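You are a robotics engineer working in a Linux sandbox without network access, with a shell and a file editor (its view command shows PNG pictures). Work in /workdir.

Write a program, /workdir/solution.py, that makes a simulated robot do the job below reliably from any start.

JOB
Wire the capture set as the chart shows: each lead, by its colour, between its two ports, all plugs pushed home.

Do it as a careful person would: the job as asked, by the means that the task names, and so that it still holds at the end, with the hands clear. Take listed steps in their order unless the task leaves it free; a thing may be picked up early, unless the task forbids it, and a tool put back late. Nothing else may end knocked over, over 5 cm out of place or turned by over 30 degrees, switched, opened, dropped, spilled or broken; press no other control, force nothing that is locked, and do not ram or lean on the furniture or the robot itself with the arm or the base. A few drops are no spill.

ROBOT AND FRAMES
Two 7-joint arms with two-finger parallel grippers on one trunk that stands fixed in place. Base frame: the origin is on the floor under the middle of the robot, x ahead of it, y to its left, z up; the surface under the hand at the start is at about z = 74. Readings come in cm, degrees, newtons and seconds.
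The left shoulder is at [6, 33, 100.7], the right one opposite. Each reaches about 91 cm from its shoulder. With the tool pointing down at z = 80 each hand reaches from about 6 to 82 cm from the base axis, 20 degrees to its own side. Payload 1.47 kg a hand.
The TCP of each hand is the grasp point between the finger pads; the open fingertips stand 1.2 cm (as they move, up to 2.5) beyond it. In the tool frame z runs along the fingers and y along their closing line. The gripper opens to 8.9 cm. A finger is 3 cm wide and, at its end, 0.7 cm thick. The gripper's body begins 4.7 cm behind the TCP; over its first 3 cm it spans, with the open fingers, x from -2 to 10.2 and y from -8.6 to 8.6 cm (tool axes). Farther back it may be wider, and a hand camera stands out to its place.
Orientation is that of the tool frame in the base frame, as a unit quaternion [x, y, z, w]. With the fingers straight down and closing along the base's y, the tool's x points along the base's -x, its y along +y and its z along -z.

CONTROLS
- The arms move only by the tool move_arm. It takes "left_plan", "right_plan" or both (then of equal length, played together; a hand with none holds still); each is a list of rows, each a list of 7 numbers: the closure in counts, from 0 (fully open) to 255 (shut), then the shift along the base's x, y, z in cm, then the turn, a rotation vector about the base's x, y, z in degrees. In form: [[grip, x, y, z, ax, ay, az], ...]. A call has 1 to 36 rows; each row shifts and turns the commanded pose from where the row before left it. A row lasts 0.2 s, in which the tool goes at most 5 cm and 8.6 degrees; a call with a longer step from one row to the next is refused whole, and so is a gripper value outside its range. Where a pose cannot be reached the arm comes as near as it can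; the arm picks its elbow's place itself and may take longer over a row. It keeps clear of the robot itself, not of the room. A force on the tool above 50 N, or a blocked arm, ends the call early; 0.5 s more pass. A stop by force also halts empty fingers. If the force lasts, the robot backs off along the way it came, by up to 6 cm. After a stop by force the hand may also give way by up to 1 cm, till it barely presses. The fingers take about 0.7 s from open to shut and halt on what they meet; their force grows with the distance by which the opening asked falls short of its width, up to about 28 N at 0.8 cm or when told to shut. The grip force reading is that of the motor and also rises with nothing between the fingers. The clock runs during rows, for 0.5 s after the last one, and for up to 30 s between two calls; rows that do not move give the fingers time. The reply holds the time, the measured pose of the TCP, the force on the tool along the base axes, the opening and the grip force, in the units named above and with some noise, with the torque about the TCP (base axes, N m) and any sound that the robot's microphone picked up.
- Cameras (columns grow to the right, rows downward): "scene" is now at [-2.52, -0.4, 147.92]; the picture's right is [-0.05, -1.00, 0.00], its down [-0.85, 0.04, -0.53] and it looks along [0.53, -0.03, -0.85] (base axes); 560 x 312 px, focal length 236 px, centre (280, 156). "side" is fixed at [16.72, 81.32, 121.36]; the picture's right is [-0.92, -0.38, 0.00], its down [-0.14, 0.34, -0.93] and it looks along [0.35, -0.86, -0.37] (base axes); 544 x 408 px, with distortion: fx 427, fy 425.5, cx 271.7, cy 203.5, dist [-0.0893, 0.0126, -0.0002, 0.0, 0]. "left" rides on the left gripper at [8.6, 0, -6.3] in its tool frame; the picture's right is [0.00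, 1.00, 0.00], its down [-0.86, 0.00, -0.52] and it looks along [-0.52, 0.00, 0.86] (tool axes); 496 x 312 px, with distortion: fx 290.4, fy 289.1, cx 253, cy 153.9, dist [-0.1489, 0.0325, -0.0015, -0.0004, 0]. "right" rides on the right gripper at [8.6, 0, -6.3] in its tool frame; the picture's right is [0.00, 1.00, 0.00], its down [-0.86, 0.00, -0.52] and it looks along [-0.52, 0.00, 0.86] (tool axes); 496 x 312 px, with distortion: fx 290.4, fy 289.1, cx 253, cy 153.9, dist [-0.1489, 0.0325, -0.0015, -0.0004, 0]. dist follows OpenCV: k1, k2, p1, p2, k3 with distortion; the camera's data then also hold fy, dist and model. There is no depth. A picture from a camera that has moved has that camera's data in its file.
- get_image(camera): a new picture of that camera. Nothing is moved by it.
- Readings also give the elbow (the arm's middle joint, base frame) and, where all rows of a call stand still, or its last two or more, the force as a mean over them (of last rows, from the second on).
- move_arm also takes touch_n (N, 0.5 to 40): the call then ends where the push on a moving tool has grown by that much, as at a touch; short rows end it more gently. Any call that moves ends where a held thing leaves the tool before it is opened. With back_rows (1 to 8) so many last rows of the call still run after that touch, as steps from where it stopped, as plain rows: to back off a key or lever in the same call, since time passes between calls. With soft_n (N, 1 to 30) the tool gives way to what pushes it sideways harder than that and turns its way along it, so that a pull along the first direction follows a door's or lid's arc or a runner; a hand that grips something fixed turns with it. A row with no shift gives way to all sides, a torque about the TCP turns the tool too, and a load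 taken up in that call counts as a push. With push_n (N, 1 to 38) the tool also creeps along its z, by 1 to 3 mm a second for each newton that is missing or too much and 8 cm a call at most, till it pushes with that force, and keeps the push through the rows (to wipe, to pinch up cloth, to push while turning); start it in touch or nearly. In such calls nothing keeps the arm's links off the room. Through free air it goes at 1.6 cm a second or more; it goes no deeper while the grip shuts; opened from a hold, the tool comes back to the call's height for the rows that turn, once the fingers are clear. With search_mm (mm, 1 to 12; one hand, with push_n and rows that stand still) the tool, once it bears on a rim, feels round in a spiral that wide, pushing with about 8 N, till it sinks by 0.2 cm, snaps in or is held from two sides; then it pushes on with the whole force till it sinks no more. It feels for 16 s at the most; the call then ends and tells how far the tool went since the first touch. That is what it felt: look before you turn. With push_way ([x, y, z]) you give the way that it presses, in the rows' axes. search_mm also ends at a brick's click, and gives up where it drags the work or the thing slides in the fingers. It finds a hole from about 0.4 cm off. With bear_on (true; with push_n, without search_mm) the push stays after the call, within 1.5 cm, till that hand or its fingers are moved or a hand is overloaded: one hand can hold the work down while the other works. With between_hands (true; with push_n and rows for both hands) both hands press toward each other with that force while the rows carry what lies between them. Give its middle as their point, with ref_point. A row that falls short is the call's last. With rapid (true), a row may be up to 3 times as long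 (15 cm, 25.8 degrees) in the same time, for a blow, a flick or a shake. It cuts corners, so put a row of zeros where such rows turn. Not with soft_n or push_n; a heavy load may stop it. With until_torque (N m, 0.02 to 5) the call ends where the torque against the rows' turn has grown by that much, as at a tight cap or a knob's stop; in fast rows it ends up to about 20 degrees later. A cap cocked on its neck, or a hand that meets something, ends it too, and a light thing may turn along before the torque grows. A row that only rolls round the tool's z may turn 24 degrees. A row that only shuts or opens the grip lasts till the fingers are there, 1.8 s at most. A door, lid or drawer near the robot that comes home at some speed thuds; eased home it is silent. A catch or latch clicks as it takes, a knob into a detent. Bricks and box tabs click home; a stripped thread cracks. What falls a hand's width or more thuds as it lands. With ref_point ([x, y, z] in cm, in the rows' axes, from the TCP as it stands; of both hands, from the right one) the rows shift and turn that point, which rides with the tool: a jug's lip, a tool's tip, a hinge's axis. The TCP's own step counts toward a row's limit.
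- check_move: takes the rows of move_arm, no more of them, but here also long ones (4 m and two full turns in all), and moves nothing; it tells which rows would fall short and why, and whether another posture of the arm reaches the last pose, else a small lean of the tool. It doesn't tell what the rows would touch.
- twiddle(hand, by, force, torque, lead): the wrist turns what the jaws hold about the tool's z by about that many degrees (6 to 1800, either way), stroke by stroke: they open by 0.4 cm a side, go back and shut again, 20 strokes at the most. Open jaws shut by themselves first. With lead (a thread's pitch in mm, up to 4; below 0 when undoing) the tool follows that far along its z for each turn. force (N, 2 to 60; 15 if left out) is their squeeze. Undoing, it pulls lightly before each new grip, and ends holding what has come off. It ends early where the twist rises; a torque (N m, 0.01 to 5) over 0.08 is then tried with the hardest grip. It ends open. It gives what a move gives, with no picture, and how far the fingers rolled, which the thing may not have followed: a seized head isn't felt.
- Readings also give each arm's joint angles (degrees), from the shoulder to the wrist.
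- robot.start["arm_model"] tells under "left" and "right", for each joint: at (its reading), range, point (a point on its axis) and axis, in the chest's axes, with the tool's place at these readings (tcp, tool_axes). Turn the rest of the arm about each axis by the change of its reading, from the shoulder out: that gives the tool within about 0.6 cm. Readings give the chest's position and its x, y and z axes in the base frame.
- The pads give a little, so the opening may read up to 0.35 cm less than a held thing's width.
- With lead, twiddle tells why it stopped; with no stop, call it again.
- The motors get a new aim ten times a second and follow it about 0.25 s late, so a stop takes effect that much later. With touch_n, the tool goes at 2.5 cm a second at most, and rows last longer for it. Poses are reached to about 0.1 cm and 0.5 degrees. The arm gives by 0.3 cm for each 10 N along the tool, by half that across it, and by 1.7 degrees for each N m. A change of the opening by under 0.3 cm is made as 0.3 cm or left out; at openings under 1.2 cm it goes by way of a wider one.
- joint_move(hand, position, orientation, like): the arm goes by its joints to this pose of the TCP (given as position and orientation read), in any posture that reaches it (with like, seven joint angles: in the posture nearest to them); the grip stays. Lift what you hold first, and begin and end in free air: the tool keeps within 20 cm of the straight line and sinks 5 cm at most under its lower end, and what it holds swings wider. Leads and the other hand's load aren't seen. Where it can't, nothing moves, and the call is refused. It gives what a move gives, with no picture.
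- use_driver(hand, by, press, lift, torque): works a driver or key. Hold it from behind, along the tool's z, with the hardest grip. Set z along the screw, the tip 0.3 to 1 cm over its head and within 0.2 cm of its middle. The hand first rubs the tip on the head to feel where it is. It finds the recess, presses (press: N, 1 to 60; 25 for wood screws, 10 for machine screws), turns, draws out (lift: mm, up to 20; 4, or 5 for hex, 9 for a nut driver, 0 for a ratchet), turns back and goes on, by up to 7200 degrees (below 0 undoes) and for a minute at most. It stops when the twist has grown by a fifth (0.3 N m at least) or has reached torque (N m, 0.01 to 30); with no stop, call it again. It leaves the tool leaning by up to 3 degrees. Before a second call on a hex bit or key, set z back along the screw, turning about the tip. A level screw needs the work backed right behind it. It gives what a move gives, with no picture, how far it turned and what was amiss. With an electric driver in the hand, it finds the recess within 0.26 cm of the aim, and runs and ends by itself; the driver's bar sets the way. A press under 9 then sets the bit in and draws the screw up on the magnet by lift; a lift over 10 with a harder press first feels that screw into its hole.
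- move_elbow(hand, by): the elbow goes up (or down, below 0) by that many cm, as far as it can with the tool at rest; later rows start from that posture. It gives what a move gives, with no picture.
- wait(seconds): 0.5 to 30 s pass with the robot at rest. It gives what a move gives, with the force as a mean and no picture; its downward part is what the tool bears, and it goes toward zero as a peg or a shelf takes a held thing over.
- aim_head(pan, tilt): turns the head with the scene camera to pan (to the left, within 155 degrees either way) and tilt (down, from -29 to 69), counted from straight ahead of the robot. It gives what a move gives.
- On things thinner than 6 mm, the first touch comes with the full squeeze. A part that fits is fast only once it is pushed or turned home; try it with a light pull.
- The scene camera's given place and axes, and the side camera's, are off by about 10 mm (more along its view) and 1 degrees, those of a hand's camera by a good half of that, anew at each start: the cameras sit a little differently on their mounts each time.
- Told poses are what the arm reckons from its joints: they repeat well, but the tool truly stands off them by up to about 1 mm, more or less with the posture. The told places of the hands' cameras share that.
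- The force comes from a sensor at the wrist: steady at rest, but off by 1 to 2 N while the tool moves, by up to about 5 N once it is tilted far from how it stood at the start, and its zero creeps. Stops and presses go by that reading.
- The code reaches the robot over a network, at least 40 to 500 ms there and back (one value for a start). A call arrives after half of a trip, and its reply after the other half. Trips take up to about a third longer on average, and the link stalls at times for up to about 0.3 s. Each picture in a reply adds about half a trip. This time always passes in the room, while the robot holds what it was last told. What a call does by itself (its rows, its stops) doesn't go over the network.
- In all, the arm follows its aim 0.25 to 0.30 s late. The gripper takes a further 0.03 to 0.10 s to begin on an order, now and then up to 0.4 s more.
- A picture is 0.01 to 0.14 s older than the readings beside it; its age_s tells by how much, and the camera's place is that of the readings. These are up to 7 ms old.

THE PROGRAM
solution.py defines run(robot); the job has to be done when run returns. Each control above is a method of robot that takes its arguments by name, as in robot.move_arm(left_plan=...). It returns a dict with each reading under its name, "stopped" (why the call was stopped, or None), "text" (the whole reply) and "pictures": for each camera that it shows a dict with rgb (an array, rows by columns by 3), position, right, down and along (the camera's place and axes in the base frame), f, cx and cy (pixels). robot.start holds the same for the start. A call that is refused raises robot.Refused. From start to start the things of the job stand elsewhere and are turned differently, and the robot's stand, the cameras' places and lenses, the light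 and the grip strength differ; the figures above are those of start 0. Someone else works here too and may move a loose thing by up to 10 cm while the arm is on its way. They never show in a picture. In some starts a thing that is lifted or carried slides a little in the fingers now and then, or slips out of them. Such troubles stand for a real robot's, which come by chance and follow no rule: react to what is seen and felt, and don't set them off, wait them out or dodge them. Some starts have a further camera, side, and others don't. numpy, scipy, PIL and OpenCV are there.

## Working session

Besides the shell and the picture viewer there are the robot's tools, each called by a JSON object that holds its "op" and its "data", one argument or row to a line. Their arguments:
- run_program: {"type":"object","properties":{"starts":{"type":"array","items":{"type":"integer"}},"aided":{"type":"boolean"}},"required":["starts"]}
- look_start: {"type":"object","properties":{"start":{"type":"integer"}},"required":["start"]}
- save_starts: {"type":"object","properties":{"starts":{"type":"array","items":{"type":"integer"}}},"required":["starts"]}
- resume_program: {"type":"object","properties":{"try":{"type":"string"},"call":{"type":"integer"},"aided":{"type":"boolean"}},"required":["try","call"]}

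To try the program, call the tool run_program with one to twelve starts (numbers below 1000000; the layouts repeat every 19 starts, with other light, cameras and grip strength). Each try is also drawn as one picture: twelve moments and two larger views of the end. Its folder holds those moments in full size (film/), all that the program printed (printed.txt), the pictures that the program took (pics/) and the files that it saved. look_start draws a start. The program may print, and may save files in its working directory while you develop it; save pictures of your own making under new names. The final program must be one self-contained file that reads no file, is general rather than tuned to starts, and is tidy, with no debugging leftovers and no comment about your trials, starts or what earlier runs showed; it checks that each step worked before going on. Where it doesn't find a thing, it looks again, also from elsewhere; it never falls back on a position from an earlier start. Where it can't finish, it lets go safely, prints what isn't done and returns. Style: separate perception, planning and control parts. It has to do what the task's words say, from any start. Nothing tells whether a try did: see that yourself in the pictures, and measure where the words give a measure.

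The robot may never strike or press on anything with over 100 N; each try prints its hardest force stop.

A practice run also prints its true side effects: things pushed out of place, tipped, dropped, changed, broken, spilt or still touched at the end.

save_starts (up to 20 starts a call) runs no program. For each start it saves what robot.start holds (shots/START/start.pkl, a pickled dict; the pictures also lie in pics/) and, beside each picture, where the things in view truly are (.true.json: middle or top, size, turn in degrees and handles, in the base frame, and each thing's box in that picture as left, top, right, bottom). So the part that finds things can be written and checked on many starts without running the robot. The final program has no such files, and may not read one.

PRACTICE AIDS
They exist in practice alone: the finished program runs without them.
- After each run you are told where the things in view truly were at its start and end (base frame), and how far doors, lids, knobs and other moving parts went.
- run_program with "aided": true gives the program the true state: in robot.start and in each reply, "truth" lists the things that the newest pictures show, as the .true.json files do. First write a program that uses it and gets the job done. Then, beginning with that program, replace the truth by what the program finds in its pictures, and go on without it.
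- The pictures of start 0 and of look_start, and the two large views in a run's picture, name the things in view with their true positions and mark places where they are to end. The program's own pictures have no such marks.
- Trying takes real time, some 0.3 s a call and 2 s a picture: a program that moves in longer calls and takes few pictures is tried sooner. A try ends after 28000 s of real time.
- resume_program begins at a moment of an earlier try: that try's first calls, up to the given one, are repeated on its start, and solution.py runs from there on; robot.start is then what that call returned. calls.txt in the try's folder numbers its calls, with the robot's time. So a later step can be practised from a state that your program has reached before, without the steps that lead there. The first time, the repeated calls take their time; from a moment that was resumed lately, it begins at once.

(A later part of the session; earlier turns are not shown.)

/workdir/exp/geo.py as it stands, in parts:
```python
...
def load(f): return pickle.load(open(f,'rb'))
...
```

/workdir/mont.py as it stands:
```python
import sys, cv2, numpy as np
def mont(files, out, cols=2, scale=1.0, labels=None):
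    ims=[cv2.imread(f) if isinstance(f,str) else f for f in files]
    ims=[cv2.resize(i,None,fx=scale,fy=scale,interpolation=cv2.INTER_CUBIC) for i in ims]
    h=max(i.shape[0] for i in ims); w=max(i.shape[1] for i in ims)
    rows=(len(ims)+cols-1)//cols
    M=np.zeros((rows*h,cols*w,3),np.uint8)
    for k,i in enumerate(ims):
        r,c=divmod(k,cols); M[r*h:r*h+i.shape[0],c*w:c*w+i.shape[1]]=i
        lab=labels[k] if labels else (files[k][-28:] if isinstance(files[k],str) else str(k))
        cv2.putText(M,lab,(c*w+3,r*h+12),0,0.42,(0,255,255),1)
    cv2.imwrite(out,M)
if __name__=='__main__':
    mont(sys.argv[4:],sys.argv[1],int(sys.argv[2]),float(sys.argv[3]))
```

{"op": "run_program", "data": {
  "starts": [2,3,4,5,6,7,8,10,11,12,14,17],
  "aided": true
}}

```text
start 2: the program ran to its end; ended at 67 s after 51 calls; force stops 0; side effects: none; picture: runs/009_start2/film.png
truly, at the start (base frame, cm): orange lead middle [26.6, -4.3, 74.3]; orange plug middle [37.8, -6.9, 74.5], turned -115.0 degrees; orange plug middle [35.7, -11.2, 74.5], turned -115.0 degrees; blue lead middle [30.4, -26.8, 74.3]; blue plug middle [39.3, -19.5, 74.6], turned -62.0 degrees; blue plug middle [41.5, -23.7, 74.6], turned -62.0 degrees; yellow lead middle [28.7, 12.7, 74.3]; yellow plug middle [38.4, 19.0, 74.6], turned -69.0 degrees; yellow plug middle [40.1, 14.5, 74.6], turned -69.0 degrees; green lead middle [35.0, -6.5, 74.4]; green plug middle [46.5, -8.7, 74.6], turned -112.0 degrees; green plug middle [44.7, -13.2, 74.6], turned -112.0 degrees; worn stick module middle [51.0, -35.0, 76.0], turned -90.0 degrees; pink parts holder middle [51.0, -35.0, 74.5], turned -90.0 degrees; direction disc middle [46.6, -45.2, 77.7], turned -90.0 degrees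; gamepad leaflet middle [72.4, -52.0, 87.3], turned -90.0 degrees
truly, at the end (base frame, cm): orange lead middle [26.6, -4.3, 74.3]; orange plug middle [37.8, -6.9, 74.5], turned -115.0 degrees; orange plug middle [35.7, -11.2, 74.5], turned -115.0 degrees; blue lead middle [30.4, -26.8, 74.3]; blue plug middle [39.3, -19.5, 74.6], turned -62.0 degrees; blue plug middle [41.5, -23.7, 74.6], turned -62.0 degrees; yellow lead middle [28.7, 12.7, 74.3]; yellow plug middle [38.4, 19.0, 74.6], turned -69.0 degrees; yellow plug middle [40.1, 14.5, 74.6], turned -69.0 degrees; green lead middle [35.0, -6.5, 74.4]; green plug middle [46.5, -8.7, 74.6], turned -112.0 degrees; green plug middle [44.7, -13.2, 74.6], turned -112.0 degrees
JOINTS right [45, 8, 105] [ 75.  -0. -15. 120. -71.  51. -75.] [56.1, -0.3, 4.4, 120.1, -71.1, 51.2, -75.3]
t 66.7 [2.89, -34.6, 130.31]

start 3: the program ran to its end; ended at 63 s after 51 calls; force stops 0; side effects: none; picture: runs/009_start3/film.png
truly, at the start (base frame, cm): orange lead middle [33.2, -6.6, 74.3]; orange plug middle [42.2, 0.6, 74.5], turned -63.0 degrees; orange plug middle [44.3, -3.7, 74.5], turned -63.0 degrees; blue lead middle [34.9, -17.7, 74.3]; blue plug middle [46.2, -15.0, 74.6], turned -89.0 degrees; blue plug middle [46.3, -19.8, 74.6], turned -89.0 degrees; yellow lead middle [32.0, 24.2, 74.3]; yellow plug middle [43.0, 20.7, 74.6], turned -119.0 degrees; yellow plug middle [40.7, 16.6, 74.6], turned -119.0 degrees; green lead middle [28.3, 8.2, 74.3]; green plug middle [40.0, 9.4, 74.6], turned -96.0 degrees; green plug middle [39.5, 4.6, 74.6], turned -96.0 degrees; small spray bottle middle [39.0, 29.5, 79.3], turned -90.0 degrees; lens brush middle [32.0, 29.0, 78.4], turned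 -90.0 degrees; red scrap tray middle [40.0, -29.5, 75.0], turned -90.0 degrees; caddy middle [54.5, 42.2, 75.4], turned -90.0 degrees
truly, at the end (base frame, cm): orange lead middle [33.2, -6.6, 74.3]; orange plug middle [42.2, 0.6, 74.5], turned -63.0 degrees; orange plug middle [44.3, -3.7, 74.5], turned -63.0 degrees; blue lead middle [34.9, -17.7, 74.3]; blue plug middle [46.2, -15.0, 74.6], turned -89.0 degrees; blue plug middle [46.3, -19.8, 74.6], turned -89.0 degrees; yellow lead middle [32.0, 24.2, 74.3]; yellow plug middle [43.0, 20.7, 74.6], turned -119.0 degrees; yellow plug middle [40.7, 16.6, 74.6], turned -119.0 degrees; green lead middle [28.3, 8.2, 74.3]; green plug middle [40.0, 9.4, 74.6], turned -96.0 degrees; green plug middle [39.5, 4.6, 74.6], turned -96.0 degrees
JOINTS right [45, 8, 105] [ 75.  -0. -15. 120. -71.  51. -75.] [59.8, -0.3, 0.7, 120.1, -71.1, 51.3, -75.6]
t 63.3 [3.12, -34.69, 130.3]

start 4: the program ran to its end; ended at 70 s after 51 calls; force stops 0; side effects: none; picture: runs/009_start4/film.png
truly, at the start (base frame, cm): orange lead middle [32.5, 10.8, 74.3]; orange plug middle [43.5, 7.4, 74.5], turned -119.0 degrees; orange plug middle [41.2, 3.2, 74.5], turned -119.0 degrees; blue lead middle [36.3, -2.5, 74.3]; blue plug middle [47.1, 1.6, 74.6], turned -82.0 degrees; blue plug middle [47.8, -3.2, 74.6], turned -82.0 degrees; yellow lead middle [24.2, 26.0, 74.3]; yellow plug middle [35.8, 26.6, 74.6], turned -99.0 degrees; yellow plug middle [35.0, 21.9, 74.6], turned -99.0 degrees; green lead middle [35.7, 18.4, 74.6]; green plug middle [47.0, 21.3, 74.6], turned -87.0 degrees; green plug middle [47.2, 16.6, 74.6], turned -87.0 degrees; small spray bottle middle [39.0, 39.5, 79.3], turned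 -90.0 degrees; lens brush middle [32.0, 39.0, 78.4], turned -90.0 degrees; worn stick module middle [51.0, -20.0, 76.0], turned -90.0 degrees; red scrap tray middle [40.0, -19.5, 75.0], turned -90.0 degrees
truly, at the end (base frame, cm): orange lead middle [32.5, 10.8, 74.3]; orange plug middle [43.5, 7.4, 74.5], turned -119.0 degrees; orange plug middle [41.2, 3.2, 74.5], turned -119.0 degrees; blue lead middle [36.3, -2.5, 74.3]; blue plug middle [47.1, 1.6, 74.6], turned -82.0 degrees; blue plug middle [47.8, -3.2, 74.6], turned -82.0 degrees; yellow lead middle [24.2, 26.0, 74.3]; yellow plug middle [35.8, 26.6, 74.6], turned -99.0 degrees; yellow plug middle [35.0, 21.9, 74.6], turned -99.0 degrees; green lead middle [35.7, 18.4, 74.6]; green plug middle [47.0, 21.3, 74.6], turned -87.0 degrees; green plug middle [47.2, 16.6, 74.6], turned -87.0 degrees
t 69.5 [2.78, -34.69, 130.19]

start 5: the program ran to its end; ended at 72 s after 51 calls; force stops 0; side effects: none; picture: runs/009_start5/film.png
truly, at the start (base frame, cm): orange lead middle [30.1, 0.5, 74.3]; orange plug middle [38.2, 8.7, 74.5], turned -57.0 degrees; orange plug middle [40.8, 4.6, 74.5], turned -57.0 degrees; blue lead middle [30.1, -8.4, 74.3]; blue plug middle [41.6, -6.6, 74.6], turned -91.0 degrees; blue plug middle [41.2, -11.2, 74.6], turned -97.0 degrees; yellow lead middle [31.0, 34.9, 74.3]; yellow plug middle [42.5, 33.8, 74.6], turned -107.0 degrees; yellow plug middle [41.1, 29.2, 74.6], turned -107.0 degrees; green lead middle [34.4, 16.4, 74.3]; green plug middle [43.9, 23.3, 74.6], turned -66.0 degrees; green plug middle [45.9, 19.0, 74.6], turned -66.0 degrees; small spray bottle middle [39.0, 39.5, 79.3], turned -90.0 degrees; lens brush middle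 [32.0, 39.0, 78.4], turned -90.0 degrees; worn stick module middle [51.0, -20.0, 76.0], turned -90.0 degrees; red scrap tray middle [40.0, -19.5, 75.0], turned -90.0 degrees
truly, at the end (base frame, cm): orange lead middle [30.1, 0.5, 74.3]; orange plug middle [38.2, 8.7, 74.5], turned -57.0 degrees; orange plug middle [40.8, 4.6, 74.5], turned -57.0 degrees; blue lead middle [30.1, -8.4, 74.3]; blue plug middle [41.6, -6.6, 74.6], turned -91.0 degrees; blue plug middle [41.2, -11.2, 74.6], turned -97.0 degrees; yellow lead middle [31.0, 34.9, 74.3]; yellow plug middle [42.5, 33.8, 74.6], turned -107.0 degrees; yellow plug middle [41.1, 29.2, 74.6], turned -107.0 degrees; green lead middle [34.4, 16.4, 74.3]; green plug middle [43.9, 23.3, 74.6], turned -66.0 degrees; green plug middle [45.9, 19.0, 74.6], turned -66.0 degrees
t 72.0 [2.89, -34.69, 130.3]

start 6: the program ran to its end; ended at 76 s after 51 calls; force stops 0; side effects: none; picture: runs/009_start6/film.png
truly, at the start (base frame, cm): orange lead middle [32.7, -8.9, 74.5]; orange plug middle [43.7, -4.6, 74.5], turned -82.0 degrees; orange plug middle [43.9, -9.3, 74.5], turned -82.0 degrees; blue lead middle [36.0, -15.9, 74.4]; blue plug middle [47.0, -18.3, 74.6], turned -114.0 degrees; blue plug middle [45.4, -22.9, 74.6], turned -117.0 degrees; yellow lead middle [36.0, 14.0, 74.3]; yellow plug middle [47.5, 12.7, 74.6], turned -109.0 degrees; yellow plug middle [45.9, 8.1, 74.6], turned -109.0 degrees; green lead middle [38.1, 0.1, 74.3]; green plug middle [49.3, 3.9, 74.6], turned -83.0 degrees; green plug middle [49.9, -0.9, 74.6], turned -83.0 degrees; small spray bottle middle [44.0, 24.5, 79.3], turned -90.0 degrees; lens brush middle [37.0, 24.0, 78.4], turned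 -90.0 degrees; red scrap tray middle [45.0, -34.5, 75.0], turned -90.0 degrees; worn stick module middle [56.0, -35.0, 76.0], turned -90.0 degrees
truly, at the end (base frame, cm): orange lead middle [32.7, -8.9, 74.5]; orange plug middle [43.7, -4.6, 74.5], turned -82.0 degrees; orange plug middle [43.9, -9.3, 74.5], turned -82.0 degrees; blue lead middle [36.0, -15.9, 74.4]; blue plug middle [47.0, -18.3, 74.6], turned -114.0 degrees; blue plug middle [45.4, -22.9, 74.6], turned -117.0 degrees; yellow lead middle [36.0, 14.0, 74.3]; yellow plug middle [47.5, 12.7, 74.6], turned -109.0 degrees; yellow plug middle [45.9, 8.1, 74.6], turned -109.0 degrees; green lead middle [38.1, 0.1, 74.3]; green plug middle [49.3, 3.9, 74.6], turned -83.0 degrees; green plug middle [49.9, -0.9, 74.6], turned -83.0 degrees
JOINTS right [45, 8, 105] [ 75.  -0. -15. 120. -71.  51. -75.] [53.3, -0.3, 7.3, 120.1, -71.2, 51.3, -75.7]
t 75.9 [3.0, -34.7, 130.3]

start 7: the program ran to its end; ended at 66 s after 51 calls; force stops 0; side effects: none; picture: runs/009_start7/film.png
truly, at the start (base frame, cm): orange lead middle [43.9, 3.7, 74.3]; orange plug middle [54.5, 8.4, 74.5], turned -78.0 degrees; orange plug middle [55.4, 3.7, 74.5], turned -78.0 degrees; blue lead middle [42.5, -6.6, 74.3]; blue plug middle [53.8, -4.5, 74.6], turned -92.0 degrees; blue plug middle [53.7, -9.3, 74.6], turned -92.0 degrees; yellow lead middle [33.3, 18.7, 74.3]; yellow plug middle [44.3, 22.2, 74.6], turned -85.0 degrees; yellow plug middle [44.7, 17.4, 74.6], turned -85.0 degrees; green lead middle [43.0, 20.2, 74.8]; green plug middle [54.1, 23.3, 74.6], turned -86.0 degrees; green plug middle [54.5, 18.5, 74.6], turned -86.0 degrees; lens brush middle [42.0, 39.0, 78.4],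 turned -90.0 degrees; red scrap tray middle [50.0, -19.5, 75.0], turned -90.0 degrees; small spray bottle middle [49.0, 39.5, 79.3], turned -90.0 degrees; worn stick module middle [61.0, -20.0, 76.0], turned -90.0 degrees
truly, at the end (base frame, cm): orange lead middle [43.9, 3.7, 74.3]; orange plug middle [54.5, 8.4, 74.5], turned -78.0 degrees; orange plug middle [55.4, 3.7, 74.5], turned -78.0 degrees; blue lead middle [42.5, -6.6, 74.3]; blue plug middle [53.8, -4.5, 74.6], turned -92.0 degrees; blue plug middle [53.7, -9.3, 74.6], turned -92.0 degrees; yellow lead middle [33.3, 18.7, 74.3]; yellow plug middle [44.3, 22.2, 74.6], turned -85.0 degrees; yellow plug middle [44.7, 17.4, 74.6], turned -85.0 degrees; green lead middle [43.0, 20.2, 74.8]; green plug middle [54.1, 23.3, 74.6], turned -86.0 degrees; green plug middle [54.5, 18.5, 74.6], turned -86.0 degrees
t 66.3 [2.92, -34.7, 130.3]

start 8: the program ran to its end; ended at 57 s after 51 calls; force stops 0; side effects: none; picture: runs/009_start8/film.png
truly, at the start (base frame, cm): orange lead middle [35.4, -1.8, 74.4]; orange plug middle [46.1, -6.1, 74.5], turned -124.0 degrees; orange plug middle [43.4, -10.1, 74.5], turned -125.0 degrees; blue lead middle [26.1, -12.9, 74.3]; blue plug middle [37.5, -14.8, 74.6], turned -111.0 degrees; blue plug middle [35.7, -19.2, 74.6], turned -111.0 degrees; yellow lead middle [32.2, 13.0, 74.5]; yellow plug middle [43.2, 17.3, 74.6], turned -79.0 degrees; yellow plug middle [43.5, 12.5, 74.6], turned -79.0 degrees; green lead middle [28.7, 6.3, 74.4]; green plug middle [40.2, 5.3, 74.6], turned -109.0 degrees; green plug middle [39.4, 0.5, 74.6], turned -103.0 degrees; small spray bottle middle [39.0, 24.5, 79.3], turned -90.0 degrees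; lens brush middle [32.0, 24.0, 78.4], turned -90.0 degrees; caddy middle [54.5, 37.2, 75.4], turned -90.0 degrees; red scrap tray middle [40.0, -34.5, 75.0], turned -90.0 degrees
truly, at the end (base frame, cm): orange lead middle [35.4, -1.8, 74.4]; orange plug middle [46.1, -6.1, 74.5], turned -124.0 degrees; orange plug middle [43.4, -10.1, 74.5], turned -125.0 degrees; blue lead middle [26.1, -12.9, 74.3]; blue plug middle [37.5, -14.8, 74.6], turned -111.0 degrees; blue plug middle [35.7, -19.2, 74.6], turned -111.0 degrees; yellow lead middle [32.2, 13.0, 74.5]; yellow plug middle [43.2, 17.3, 74.6], turned -79.0 degrees; yellow plug middle [43.5, 12.5, 74.6], turned -79.0 degrees; green lead middle [28.7, 6.3, 74.4]; green plug middle [40.2, 5.3, 74.6], turned -109.0 degrees; green plug middle [39.4, 0.5, 74.6], turned -103.0 degrees
JOINTS right [45, 8, 105] [ 75.  -0. -15. 120. -71.  51. -75.] [56.5, -0.1, 4.0, 119.9, -70.9, 51.6, -75.5]
t 56.5 [3.0, -34.69, 130.3]

start 10: the program ran to its end; ended at 65 s after 51 calls; force stops 0; side effects: none; picture: runs/009_start10/film.png
truly, at the start (base frame, cm): orange lead middle [24.1, -1.2, 74.3]; orange plug middle [35.1, 2.2, 74.5], turned -85.0 degrees; orange plug middle [35.5, -2.6, 74.5], turned -85.0 degrees; blue lead middle [27.3, -24.3, 74.3]; blue plug middle [36.8, -17.8, 74.6], turned -67.0 degrees; blue plug middle [38.6, -22.2, 74.6], turned -67.0 degrees; yellow lead middle [32.9, 19.9, 74.3]; yellow plug middle [44.6, 18.5, 74.6], turned -114.0 degrees; yellow plug middle [42.6, 14.1, 74.6], turned -114.0 degrees; green lead middle [36.0, -0.4, 74.5]; green plug middle [47.7, -0.8, 74.6], turned -106.0 degrees; green plug middle [46.4, -5.5, 74.6], turned -106.0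 degrees; small spray bottle middle [39.0, 24.5, 79.3], turned -90.0 degrees; lens brush middle [32.0, 24.0, 78.4], turned -90.0 degrees; wiring chart middle [78.1, 6.1, 92.8], turned -93.0 degrees; caddy middle [54.5, 37.2, 75.4], turned -90.0 degrees
truly, at the end (base frame, cm): orange lead middle [24.1, -1.2, 74.3]; orange plug middle [35.1, 2.2, 74.5], turned -85.0 degrees; orange plug middle [35.5, -2.6, 74.5], turned -85.0 degrees; blue lead middle [27.3, -24.3, 74.3]; blue plug middle [36.8, -17.8, 74.6], turned -67.0 degrees; blue plug middle [38.6, -22.2, 74.6], turned -67.0 degrees; yellow lead middle [32.9, 19.9, 74.3]; yellow plug middle [44.6, 18.5, 74.6], turned -114.0 degrees; yellow plug middle [42.6, 14.1, 74.6], turned -114.0 degrees; green lead middle [36.0, -0.4, 74.5]; green plug middle [47.7, -0.8, 74.6], turned -106.0 degrees; green plug middle [46.4, -5.5, 74.6], turned -106.0 degrees
JOINTS right [45, 8, 105] [ 75.  -0. -15. 120. -71.  51. -75.] [56.4, -0.1, 4.2, 120.0, -71.1, 51.6, -75.3]
t 65.0 [2.79, -34.7, 130.2]

start 11: the program ran to its end; ended at 58 s after 51 calls; force stops 0; side effects: none; picture: runs/009_start11/film.png
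truly, at the start (base frame, cm): orange lead middle [37.5, -7.5, 74.3]; orange plug middle [48.8, -9.6, 74.5], turned -113.0 degrees; orange plug middle [46.9, -14.0, 74.5], turned -113.0 degrees; blue lead middle [43.1, -28.2, 74.3]; blue plug middle [54.6, -27.1, 74.6], turned -96.0 degrees; blue plug middle [54.0, -31.8, 74.6], turned -96.0 degrees; yellow lead middle [34.6, 3.2, 74.3]; yellow plug middle [45.2, 7.8, 74.6], turned -79.0 degrees; yellow plug middle [46.1, 3.1, 74.6], turned -79.0 degrees; green lead middle [51.0, -9.8, 74.7]; green plug middle [55.1, -12.8, 74.6], turned -82.0 degrees; green plug middle [55.8, -17.6, 74.6], turned -82.0 degrees; lens brush middle [42.0, 19.0, 78.4], turned -90.0 degrees; small spray bottle middle [49.0, 19.5, 79.3], turned -90.0 degrees; red scrap tray middle [50.0, -39.5, 75.0], turned -90.0 degrees; direction disc middle [56.6, -50.2, 77.7], turned -90.0 degrees
truly, at the end (base frame, cm): orange lead middle [37.5, -7.5, 74.3]; orange plug middle [48.8, -9.6, 74.5], turned -113.0 degrees; orange plug middle [46.9, -14.0, 74.5], turned -113.0 degrees; blue lead middle [43.1, -28.2, 74.3]; blue plug middle [54.6, -27.1, 74.6], turned -96.0 degrees; blue plug middle [54.0, -31.8, 74.6], turned -96.0 degrees; yellow lead middle [34.6, 3.2, 74.3]; yellow plug middle [45.2, 7.8, 74.6], turned -79.0 degrees; yellow plug middle [46.1, 3.1, 74.6], turned -79.0 degrees; green lead middle [51.0, -9.8, 74.7]; green plug middle [55.1, -12.8, 74.6], turned -82.0 degrees; green plug middle [55.8, -17.6, 74.6], turned -82.0 degrees
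REFUSED left [np.float64(45.0), np.float64(-11.0), 108] it found no way there; nothing moved
JOINTS right [45, 8, 105] [ 75.  -0. -15. 120. -71.  51. -75.] [54.5, -0.3, 6.0, 120.2, -71.2, 51.3, -75.5]
t 58.1 [3.01, -34.5, 130.31]

start 12: the program ran to its end; ended at 61 s after 51 calls; force stops 0; side effects: none; picture: runs/009_start12/film.png
truly, at the start (base frame, cm): orange lead middle [34.1, -1.6, 74.4]; orange plug middle [43.0, 4.1, 74.5], turned -77.0 degrees; orange plug middle [46.2, 0.6, 74.5], turned -74.0 degrees; blue lead middle [33.5, -6.9, 74.4]; blue plug middle [44.7, -10.2, 74.6], turned -122.0 degrees; blue plug middle [42.2, -14.4, 74.6], turned -117.0 degrees; yellow lead middle [33.3, 17.3, 74.3]; yellow plug middle [43.7, 22.7, 74.6], turned -71.0 degrees; yellow plug middle [44.5, 18.5, 74.6], turned -74.0 degrees; green lead middle [32.6, 11.7, 74.4]; green plug middle [44.2, 11.2, 74.6], turned -102.0 degrees; green plug middle [43.7, 8.3, 74.6], turned -97.0 degrees; small spray bottle middle [39.0, 34.5, 79.3], turned -90.0 degrees; lens brush middle [32.0, 34.0, 78.4], turned -90.0 degrees; red scrap tray middle [40.0, -24.5, 75.0], turned -90.0 degrees; caddy middle [54.5, 47.2, 75.4], turned -90.0 degrees
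truly, at the end (base frame, cm): orange lead middle [34.1, -1.6, 74.4]; orange plug middle [43.0, 4.1, 74.5], turned -77.0 degrees; orange plug middle [46.2, 0.6, 74.5], turned -74.0 degrees; blue lead middle [33.5, -6.9, 74.4]; blue plug middle [44.7, -10.2, 74.6], turned -122.0 degrees; blue plug middle [42.2, -14.4, 74.6], turned -117.0 degrees; yellow lead middle [33.3, 17.3, 74.3]; yellow plug middle [43.7, 22.7, 74.6], turned -71.0 degrees; yellow plug middle [44.5, 18.5, 74.6], turned -74.0 degrees; green lead middle [32.6, 11.7, 74.4]; green plug middle [44.2, 11.2, 74.6], turned -102.0 degrees; green plug middle [43.7, 8.3, 74.6], turned -97.0 degrees
JOINTS right [45, 8, 105] [ 75.  -0. -15. 120. -71.  51. -75.] [64.7, -0.2, -4.2, 120.2, -71.3, 51.2, -75.2]
t 60.9 [2.91, -34.69, 130.31]

start 14: the program ran to its end; ended at 72 s after 51 calls; force stops 0; side effects: none; picture: runs/009_start14/film.png
truly, at the start (base frame, cm): orange lead middle [31.2, -7.7, 74.4]; orange plug middle [42.7, -3.6, 74.5], turned -84.0 degrees; orange plug middle [41.9, -8.7, 74.6], turned -76.0 degrees; blue lead middle [32.3, -11.0, 74.3]; blue plug middle [43.4, -14.3, 74.6], turned -117.0 degrees; blue plug middle [40.9, -18.7, 74.6], turned -122.0 degrees; yellow lead middle [30.7, 13.2, 74.3]; yellow plug middle [39.3, 20.9, 74.6], turned -60.0 degrees; yellow plug middle [41.7, 16.7, 74.6], turned -60.0 degrees; green lead middle [37.5, 11.7, 75.0]; green plug middle [47.8, 16.0, 74.6], turned -114.0 degrees; green plug middle [45.8, 11.7, 74.6], turned -114.0 degrees; lens brush middle [32.0, 29.0, 78.4], turned -90.0 degrees; small spray bottle middle [39.0, 29.5, 79.3], turned -90.0 degrees; red scrap tray middle [40.0, -29.5, 75.0],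 turned -90.0 degrees; worn stick module middle [51.0, -30.0, 76.0], turned -90.0 degrees
truly, at the end (base frame, cm): orange lead middle [31.2, -7.7, 74.4]; orange plug middle [42.7, -3.6, 74.5], turned -84.0 degrees; orange plug middle [41.9, -8.7, 74.6], turned -76.0 degrees; blue lead middle [32.3, -11.0, 74.3]; blue plug middle [43.4, -14.3, 74.6], turned -117.0 degrees; blue plug middle [40.9, -18.7, 74.6], turned -122.0 degrees; yellow lead middle [30.7, 13.2, 74.3]; yellow plug middle [39.3, 20.9, 74.6], turned -60.0 degrees; yellow plug middle [41.7, 16.7, 74.6], turned -60.0 degrees; green lead middle [37.5, 11.7, 75.0]; green plug middle [47.8, 16.0, 74.6], turned -114.0 degrees; green plug middle [45.8, 11.7, 74.6], turned -114.0 degrees
JOINTS right [45, 8, 105] [ 75.  -0. -15. 120. -71.  51. -75.] [60.4, 0.0, 0.2, 119.9, -71.0, 51.7, -75.4]
t 72.0 [2.91, -34.72, 130.31]

start 17: the program ran to its end; ended at 65 s after 51 calls; force stops 0; side effects: none; picture: runs/009_start17/film.png
truly, at the start (base frame, cm): orange lead middle [36.4, -3.9, 74.3]; orange plug middle [47.9, -5.2, 74.5], turned -108.0 degrees; orange plug middle [46.4, -9.7, 74.5], turned -108.0 degrees; blue lead middle [35.4, -21.1, 74.3]; blue plug middle [46.1, -16.5, 74.6], turned -79.0 degrees; blue plug middle [47.0, -21.2, 74.6], turned -79.0 degrees; yellow lead middle [40.7, 11.8, 74.3]; yellow plug middle [50.4, 18.1, 74.6], turned -69.0 degrees; yellow plug middle [52.1, 13.6, 74.6], turned -69.0 degrees; green lead middle [46.3, -1.3, 74.3]; green plug middle [57.7, 0.0, 74.6], turned -88.0 degrees; green plug middle [57.8, -4.8, 74.6], turned -88.0 degrees; lens brush middle [42.0, 24.0, 78.4], turned -90.0 degrees; small spray bottle middle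 [49.0, 24.5, 79.3], turned -90.0 degrees; red scrap tray middle [50.0, -34.5, 75.0], turned -90.0 degrees; worn stick module middle [61.0, -35.0, 76.0], turned -90.0 degrees
truly, at the end (base frame, cm): orange lead middle [36.4, -3.9, 74.3]; orange plug middle [47.9, -5.2, 74.5], turned -108.0 degrees; orange plug middle [46.4, -9.7, 74.5], turned -108.0 degrees; blue lead middle [35.4, -21.1, 74.3]; blue plug middle [46.1, -16.5, 74.6], turned -79.0 degrees; blue plug middle [47.0, -21.2, 74.6], turned -79.0 degrees; yellow lead middle [40.7, 11.8, 74.3]; yellow plug middle [50.4, 18.1, 74.6], turned -69.0 degrees; yellow plug middle [52.1, 13.6, 74.6], turned -69.0 degrees; green lead middle [46.3, -1.3, 74.3]; green plug middle [57.7, 0.0, 74.6], turned -88.0 degrees; green plug middle [57.8, -4.8, 74.6], turned -88.0 degrees
JOINTS right [45, 8, 105] [ 75.  -0. -15. 120. -71.  51. -75.] [62.0, -0.4, -1.5, 120.2, -71.4, 51.2, -75.5]
t 64.8 [3.0, -34.69, 130.28]
```

```bash
cd /workdir; python3 mont.py v/a.png 4 0.9 runs/009_start{2,11}/{lcal0,lcal2,rcal1,rsur0,rchart,rport0,rport2,lport0}.png
```

```text
(no output)
```

View /workdir/v/a.png

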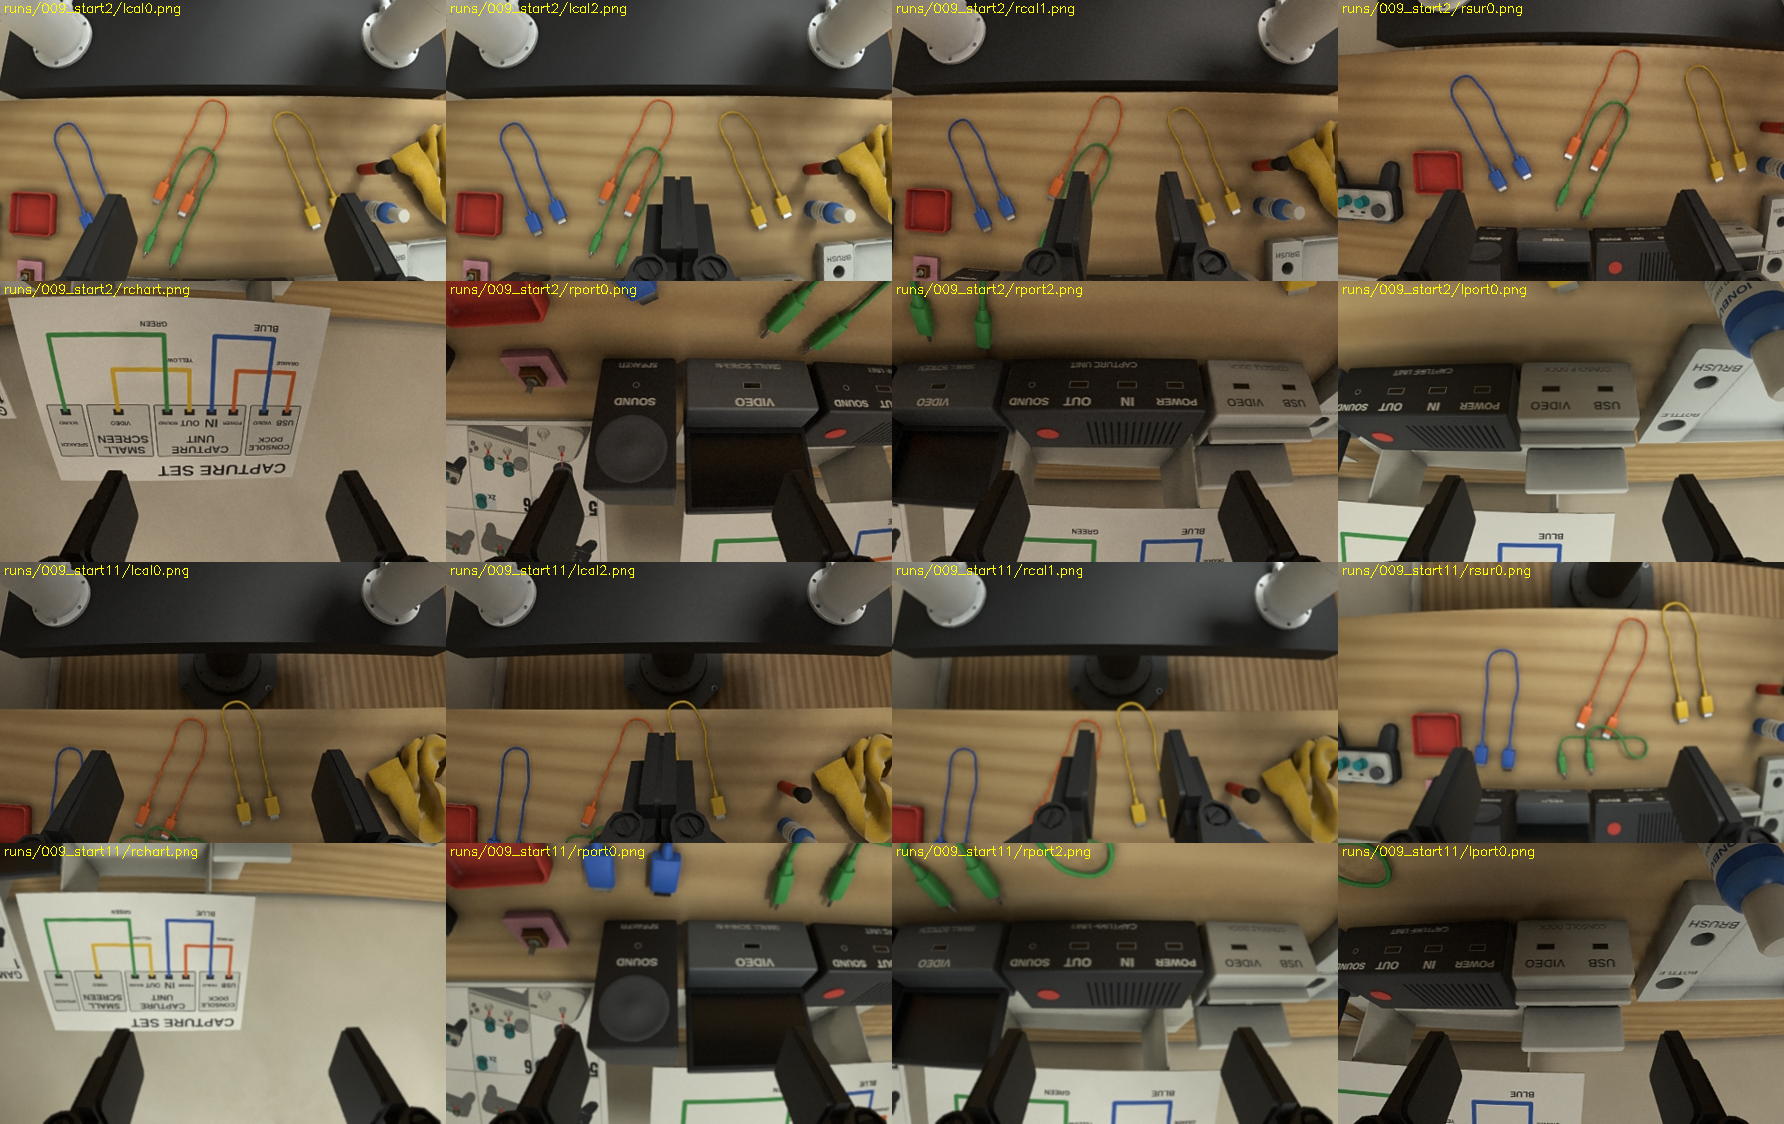

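```bash
cd /workdir; python3 - <<'EOF'
import cv2,numpy as np,pickle
from mont import mont
L=[]
for n,x0,x1 in (('rchart',40,220),('rchart',320,496),('lcal2',170,350),('rcal1',130,310)):
    i=cv2.imread(f'runs/009_start2/{n}.png')[170:312,x0:x1]; i=(255*(i/255.)**.6).astype(np.uint8); L.append(i)
mont(L,'v/a.png',2,4.5)
for n in ('rchart','lcal2','rcal1','lcal0'):
    p=pickle.load(open(f'runs/009_start2/{n}.pkl','rb')); print({k:v for k,v in p.items() if k not in('rgb','state','truth')},p['state'][p['hand']+'_finger_gap'])
EOF
```

```text
{'position': array([ 35.13,   8.06, 101.05]), 'right': array([0.0014, 1.    , 0.0031]), 'down': array([ 0.0145, -0.0031,  0.9999]), 'along': array([ 0.9999, -0.0013, -0.0145]), 'f': 290.4, 'cx': 253.0, 'cy': 153.9, 'fy': 289.1, 'dist': array([-0.1489,  0.0325, -0.0015, -0.0004,  0.    ]), 'model': 'radial', 'age_s': 0.043, 'hand': 'right'} 8.88
{'position': array([ 33.44,  -0.  , 118.44]), 'right': array([8.0e-04, 1.0e+00, 1.7e-03]), 'down': array([ 9.880e-01, -5.000e-04, -1.545e-01]), 'along': array([-0.1545,  0.0018, -0.988 ]), 'f': 290.4, 'cx': 253.0, 'cy': 153.9, 'fy': 289.1, 'dist': array([-0.1489,  0.0325, -0.0015, -0.0004,  0.    ]), 'model': 'radial', 'age_s': 0.033, 'hand': 'left'} 0.0
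{'position': array([ 33.44,   0.  , 118.38]), 'right': array([ 0.003 ,  1.    , -0.0023]), 'down': array([ 0.9885, -0.0033, -0.1507]), 'along': array([-0.1507, -0.0019, -0.9885]), 'f': 290.4, 'cx': 253.0, 'cy': 153.9, 'fy': 289.1, 'dist': array([-0.1489,  0.0325, -0.0015, -0.0004,  0.    ]), 'model': 'radial', 'age_s': 0.041, 'hand': 'right'} 3.17
{'position': array([ 33.44,  -0.  , 118.44]), 'right': array([8.0e-04, 1.0e+00, 1.7e-03]), 'down': array([ 9.880e-01, -5.000e-04, -1.545e-01]), 'along': array([-0.1545,  0.0018, -0.988 ]), 'f': 290.4, 'cx': 253.0, 'cy': 153.9, 'fy': 289.1, 'dist': array([-0.1489,  0.0325, -0.0015, -0.0004,  0.    ]), 'model': 'radial', 'age_s': 0.029, 'hand': 'left'} 8.88
```

View /workdir/v/a.png

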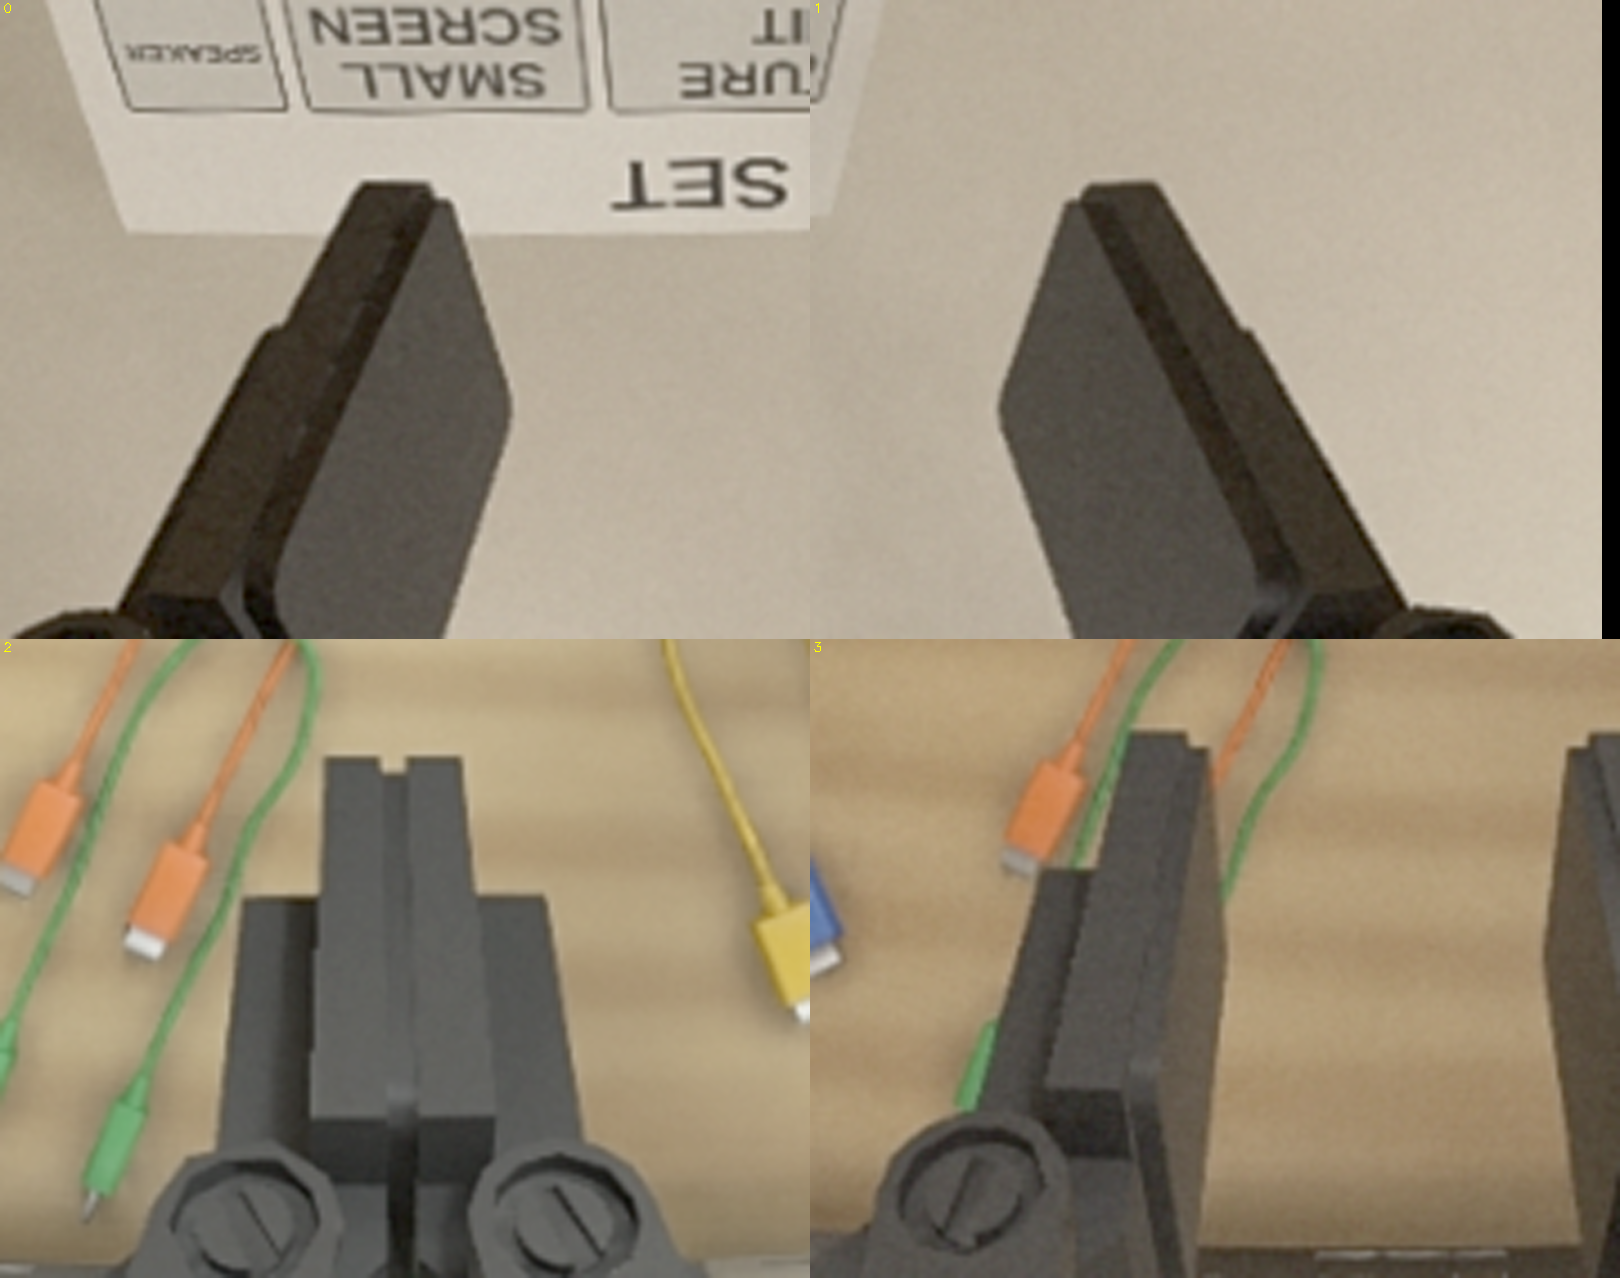

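```bash
cd /workdir; cat > exp/cal.py <<'EOF'
import numpy as np, cv2, pickle, glob
from scipy.optimize import least_squares
from scipy.spatial.transform import Rotation
from scipy import ndimage
def load(f): return pickle.load(open(f,'rb'))
class View:
    def __init__(s,p,mount=np.zeros(6)):
        s.rgb=p['rgb']; axes=np.array([p['right'],p['down'],p['along']],float)
        s.origin=p['position']+mount[:3]@axes; s.axes=Rotation.from_rotvec(mount[3:],degrees=True).as_matrix().T@axes
        s.f=np.array([p['f'],p.get('fy',p['f'])]); s.c=np.array([p['cx'],p['cy']]); s.dist=np.array(p.get('dist',[0]*5),float)
    def project(s,X):
        c=(np.asarray(X,float)-s.origin)@s.axes.T; z=np.maximum(c[...,2],1e-3)
        x=c[...,0]/z; y=c[...,1]/z; r2=np.minimum(x*x+y*y,2); k1,k2,p1,p2,k3=s.dist
        k=1+r2*(k1+r2*(k2+r2*k3))
        return np.stack([x*k+2*p1*x*y+p2*(r2+2*x*x),y*k+p1*(r2+2*y*y)+2*p2*x*y],-1)*s.f+s.c
def tip(g): return np.interp(g,[0,2.7,3.7,5.4,8.87],[2.53,2.53,2.46,2.23,1.22])
P0=dict(a=1.2,t1=.68,b=1.3,t2=1.3,s=1.75,c=1.1,c2=1.1,e=.0,dz0=0,dz1=0,dz2=0,g0=0,g1=0,g2=0)
def edges(P,g):
    k=0 if g<1 else 1 if g<6 else 2
    E=[((P['a'],.22,0),(P['a'],.55,0),(0,0,1),3),((P['a'],P['t1'],-.2),(P['a'],P['t1'],-1.2),(0,1,0),6),((P['b'],P['t2'],-P['s']-.3),(P['b'],P['t2'],-P['s']-1.6),(0,1,0),6)]
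    if k==0: E+=[((P['b'],.9,-P['s']),(P['b'],1.15,-P['s']),(0,0,1),3)]
    else: E+=[((.8,0,-P['e']),(-.8,0,-P['e']),(0,-1,0),7),((-P['c'],0,-.4),(-P['c'],0,-2.),(0,-1,0),6)]
    A=[];T=[];O=[]
    for sg in (1,-1):
        for a,b,o,n in E:
            pts=(np.linspace(a,b,n)+[0,g/2+P['g%d'%k],tip(g)+P['dz%d'%k]])*[1,sg,1]
            A.append(pts); T.append(np.tile(np.subtract(b,a)*[1,sg,1],(n,1))); O.append(np.tile(np.array(o)*[1,sg,1],(n,1)))
    return np.vstack(A),np.vstack(T),np.vstack(O)
def tool(p):
    st=p['state']; h=p['hand']; return np.array(st[h+'_position']),Rotation.from_quat(st[h+'_orientation']),st[h+'_finger_gap']
def canon(p):
    "picture with the camera in tool axes"
    q=dict(p); q['position']=np.array([8.6,0,-6.3]); a=np.radians(31.2)
    q['right']=np.array([0,1.,0]); q['down']=np.array([-np.cos(a),0,-np.sin(a)]); q['along']=np.array([-np.sin(a),0,np.cos(a)]); return q
def outline(p,m,P):
    g=tool(p)[2]; g=min([0,3.17,8.87],key=lambda x:abs(x-g)); A,T,O=edges(P,g); v=View(canon(p),m)
    uv=v.project(A); t=v.project(A+.01*T)-uv; n=np.c_[t[:,1],-t[:,0]]; n/=np.linalg.norm(n,axis=1)[:,None]
    n*=np.sign(((v.project(A+.01*O)-uv)*n).sum(1))[:,None]; return uv,n
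def samp(I,uv): return ndimage.map_coordinates(I,[uv[...,1],uv[...,0]],order=1,mode='nearest')
def grey(p): return cv2.GaussianBlur(p['rgb'].max(2).astype(np.float32),(0,0),.8)
def measure(I,uv,n,w):
    t=np.arange(-w,w+.01,.25); prof=samp(I,uv[:,None]+t[:,None]*n[:,None]); d=np.gradient(prof,axis=1)
    k=d.argmax(1); wt=np.clip(d-.5*d.max(1,keepdims=True),0,None)*(np.abs(t-t[k][:,None])<2.5)+1e-9
    return uv+n*((wt*t).sum(1)/wt.sum(1))[:,None]
def calib(ps,P):
    I=[grey(p) for p in ps]; m=np.zeros(6)
    sh=np.stack(np.meshgrid(np.arange(-36,37,2),np.arange(-36,37,2)),-1).reshape(-1,1,2); sc=0
    for p,i in zip(ps,I):
        uv,n=outline(p,m,P); l=np.log(i+10); sc=sc+np.clip(samp(l,uv+sh+4*n)-samp(l,uv+sh-4*n),0,.5).sum(1)
    m[:2]=-sh[sc.argmax(),0]*10/ps[0]['f']
    for w in (12,6,3):
        obs=[]
        for p,i in zip(ps,I):
            uv,n=outline(p,m,P); obs.append((measure(i,uv,n,w),n))
        def res(m): return np.r_[np.concatenate([((outline(p,m,P)[0]-o)*n).sum(1) for p,(o,n) in zip(ps,obs)]),m*.3]
        r=least_squares(res,m,loss='cauchy',f_scale=w/8); m=r.x
    return m,obs,np.median(np.abs(r.fun))
if __name__=='__main__':
    S=[2,3,4,5,6,7,8,10,11,12,14,17]
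    D=[[load(f'runs/009_start{s}/{h}cal{k}.pkl') for k in range(3)] for s in S for h in 'lr']
    for d in D[:6]:
        p=d[0]; t,R,g=tool(p); print(p['f'],p['cx'],p['cy'],R.inv().apply(p['position']-t).round(2),R.inv().apply(p['along']).round(4))
    P=dict(P0); keys=[k for k in P if k not in('c2','dz0')]
    for it in range(3):
        C=[calib(d,P) for d in D]; print(np.round([c[2] for c in C],2))
        def res(x):
            Q=dict(P,**dict(zip(keys,x))); M=x[len(keys):].reshape(-1,6); out=[]
            for d,c,m in zip(D,C,M): out+=[((outline(p,m,Q)[0]-o)*n).sum(1) for p,(o,n) in zip(d,c[1])]
            return np.r_[np.concatenate(out),(M*.5).ravel(),(x[:len(keys)]-[P0[k] for k in keys])*.5]
        x0=np.r_[[P[k] for k in keys],np.ravel([c[0] for c in C])]
        n1=sum(len(o) for o,_ in C[0][1]); sp=np.zeros((len(res(x0)),len(x0))); sp[:,:len(keys)]=1
        for i in range(len(D)): sp[i*n1:(i+1)*n1,len(keys)+6*i:len(keys)+6*i+6]=1; sp[len(D)*n1+6*i:len(D)*n1+6*i+6,len(keys)+6*i:len(keys)+6*i+6]=1
        from scipy.optimize._numdiff import approx_derivative
        r=least_squares(res,x0,jac=lambda x:approx_derivative(res,x,sparsity=sp,method='2-point').toarray(),loss='soft_l1',f_scale=.5,max_nfev=15)
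        P.update(zip(keys,r.x)); print({k:round(v,3) for k,v in P.items()})
    M=r.x[len(keys):].reshape(-1,6); print(M.round(2)); print(M.mean(0),M.std(0))
    pickle.dump((P,dict(zip([(s,h) for s in S for h in 'lr'],M))),open('exp/cal.pkl','wb'))
EOF
time python3 exp/cal.py
```

```text
290.4 253.0 153.9 [ 8.7 -0.  -6.3] [-5.187e-01 -2.000e-04  8.550e-01]
290.4 253.0 153.9 [ 8.63  0.01 -6.34] [-5.181e-01  8.000e-04  8.552e-01]
290.4 253.0 153.9 [ 8.58 -0.05 -6.23] [-5.173e-01  5.000e-04  8.559e-01]
290.4 253.0 153.9 [ 8.62  0.   -6.32] [-0.5173 -0.      0.8558]
290.4 253.0 153.9 [ 8.63 -0.02 -6.34] [-0.5185 -0.0027  0.8551]
290.4 253.0 153.9 [ 8.64 -0.   -6.3 ] [-0.5189 -0.003   0.8549]
[1.23 1.11 0.97 1.08 0.7  0.7  0.96 0.71 0.77 0.7  1.29 1.11 1.04 1.44
 0.61 0.84 1.04 1.39 1.02 0.9  0.68 0.85 0.79 0.85]
{'a': np.float64(1.104), 't1': np.float64(0.726), 'b': np.float64(1.142), 't2': np.float64(1.332), 's': np.float64(1.738), 'c': np.float64(1.191), 'c2': 1.1, 'e': np.float64(0.181), 'dz0': 0, 'dz1': np.float64(0.022), 'dz2': np.float64(0.004), 'g0': np.float64(-0.074), 'g1': np.float64(0.012), 'g2': np.float64(-0.041)}
[0.54 0.61 0.65 0.48 0.75 0.43 0.89 0.69 1.09 0.46 0.99 0.69 0.63 0.99
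 0.71 0.82 1.05 0.69 0.76 0.82 0.63 1.01 0.94 0.59]
{'a': np.float64(1.541), 't1': np.float64(0.731), 'b': np.float64(1.558), 't2': np.float64(1.27), 's': np.float64(1.72), 'c': np.float64(0.518), 'c2': 1.1, 'e': np.float64(0.487), 'dz0': 0, 'dz1': np.float64(0.051), 'dz2': np.float64(0.052), 'g0': np.float64(-0.094), 'g1': np.float64(-0.099), 'g2': np.float64(-0.363)}
[0.58 0.68 0.57 0.45 0.65 0.45 0.68 0.53 0.74 0.47 0.44 0.72 0.51 0.65
 0.71 0.53 0.56 0.68 0.55 0.56 0.5  0.81 0.63 0.58]
{'a': np.float64(1.601), 't1': np.float64(0.732), 'b': np.float64(1.606), 't2': np.float64(1.264), 's': np.float64(1.728), 'c': np.float64(0.403), 'c2': 1.1, 'e': np.float64(0.609), 'dz0': 0, 'dz1': np.float64(0.043), 'dz2': np.float64(-0.005), 'g0': np.float64(-0.096), 'g1': np.float64(-0.117), 'g2': np.float64(-0.416)}
[[-0.24 -0.13 -0.34  0.65  0.5   0.02]
 [-0.24 -0.08 -0.24 -0.1   0.21 -0.22]
 [-0.15  0.12  0.3   0.44 -0.27 -0.07]
 [ 0.2   0.15 -0.08  0.07  0.33  0.35]
 [ 0.22  0.22 -1.09 -0.53  0.31  0.33]
 [ 0.12 -0.49  0.79  1.82 -0.84 -0.6 ]
 [ 0.58 -0.06 -0.24 -0.01  0.47  0.37]
 [-0.06 -0.01  0.65  0.28  0.84 -0.12]
 [ 0.12  0.   -0.22  0.98 -0.2  -0.22]
 [ 0.07 -0.01  0.76  0.16 -0.41 -0.37]
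 [-0.65 -0.29 -0.75  0.87  0.34  0.31]
 [ 0.49 -0.02  0.6   0.26  0.08 -0.03]
 [-0.37 -0.03  0.35 -0.26  0.38 -0.21]
 [-0.65  0.18  0.95  0.06  0.22  0.64]
 [ 0.06 -0.08 -0.13  0.06  1.05  0.31]
 [-0.13  0.35 -0.16 -0.64 -0.11 -0.7 ]
 [ 0.53 -0.1  -0.21 -0.59 -0.08  0.61]
 [-0.53  0.03 -0.45 -0.27  0.63 -0.12]
 [-0.28  0.12  0.03 -0.44 -0.06 -0.3 ]
 [ 0.14  0.09  1.1  -1.14  0.38  0.17]
 [-0.35 -0.14  0.48  0.93  0.12 -0.41]
 [-0.04 -0.02  0.05  0.46  0.18  0.06]
 [-0.52  0.09 -0.24 -0.57  0.49 -0.73]
 [ 0.54 -0.13 -0.56  0.76  0.06 -0.47]]
[-0.04845452 -0.00976434  0.05612302  0.13506446  0.19384629 -0.05809525] [0.3613669  0.16737194 0.54615887 0.64772882 0.39665517 0.37977093]
real	0m56.272s
user	1m3.878s
sys	0m0.156s
```

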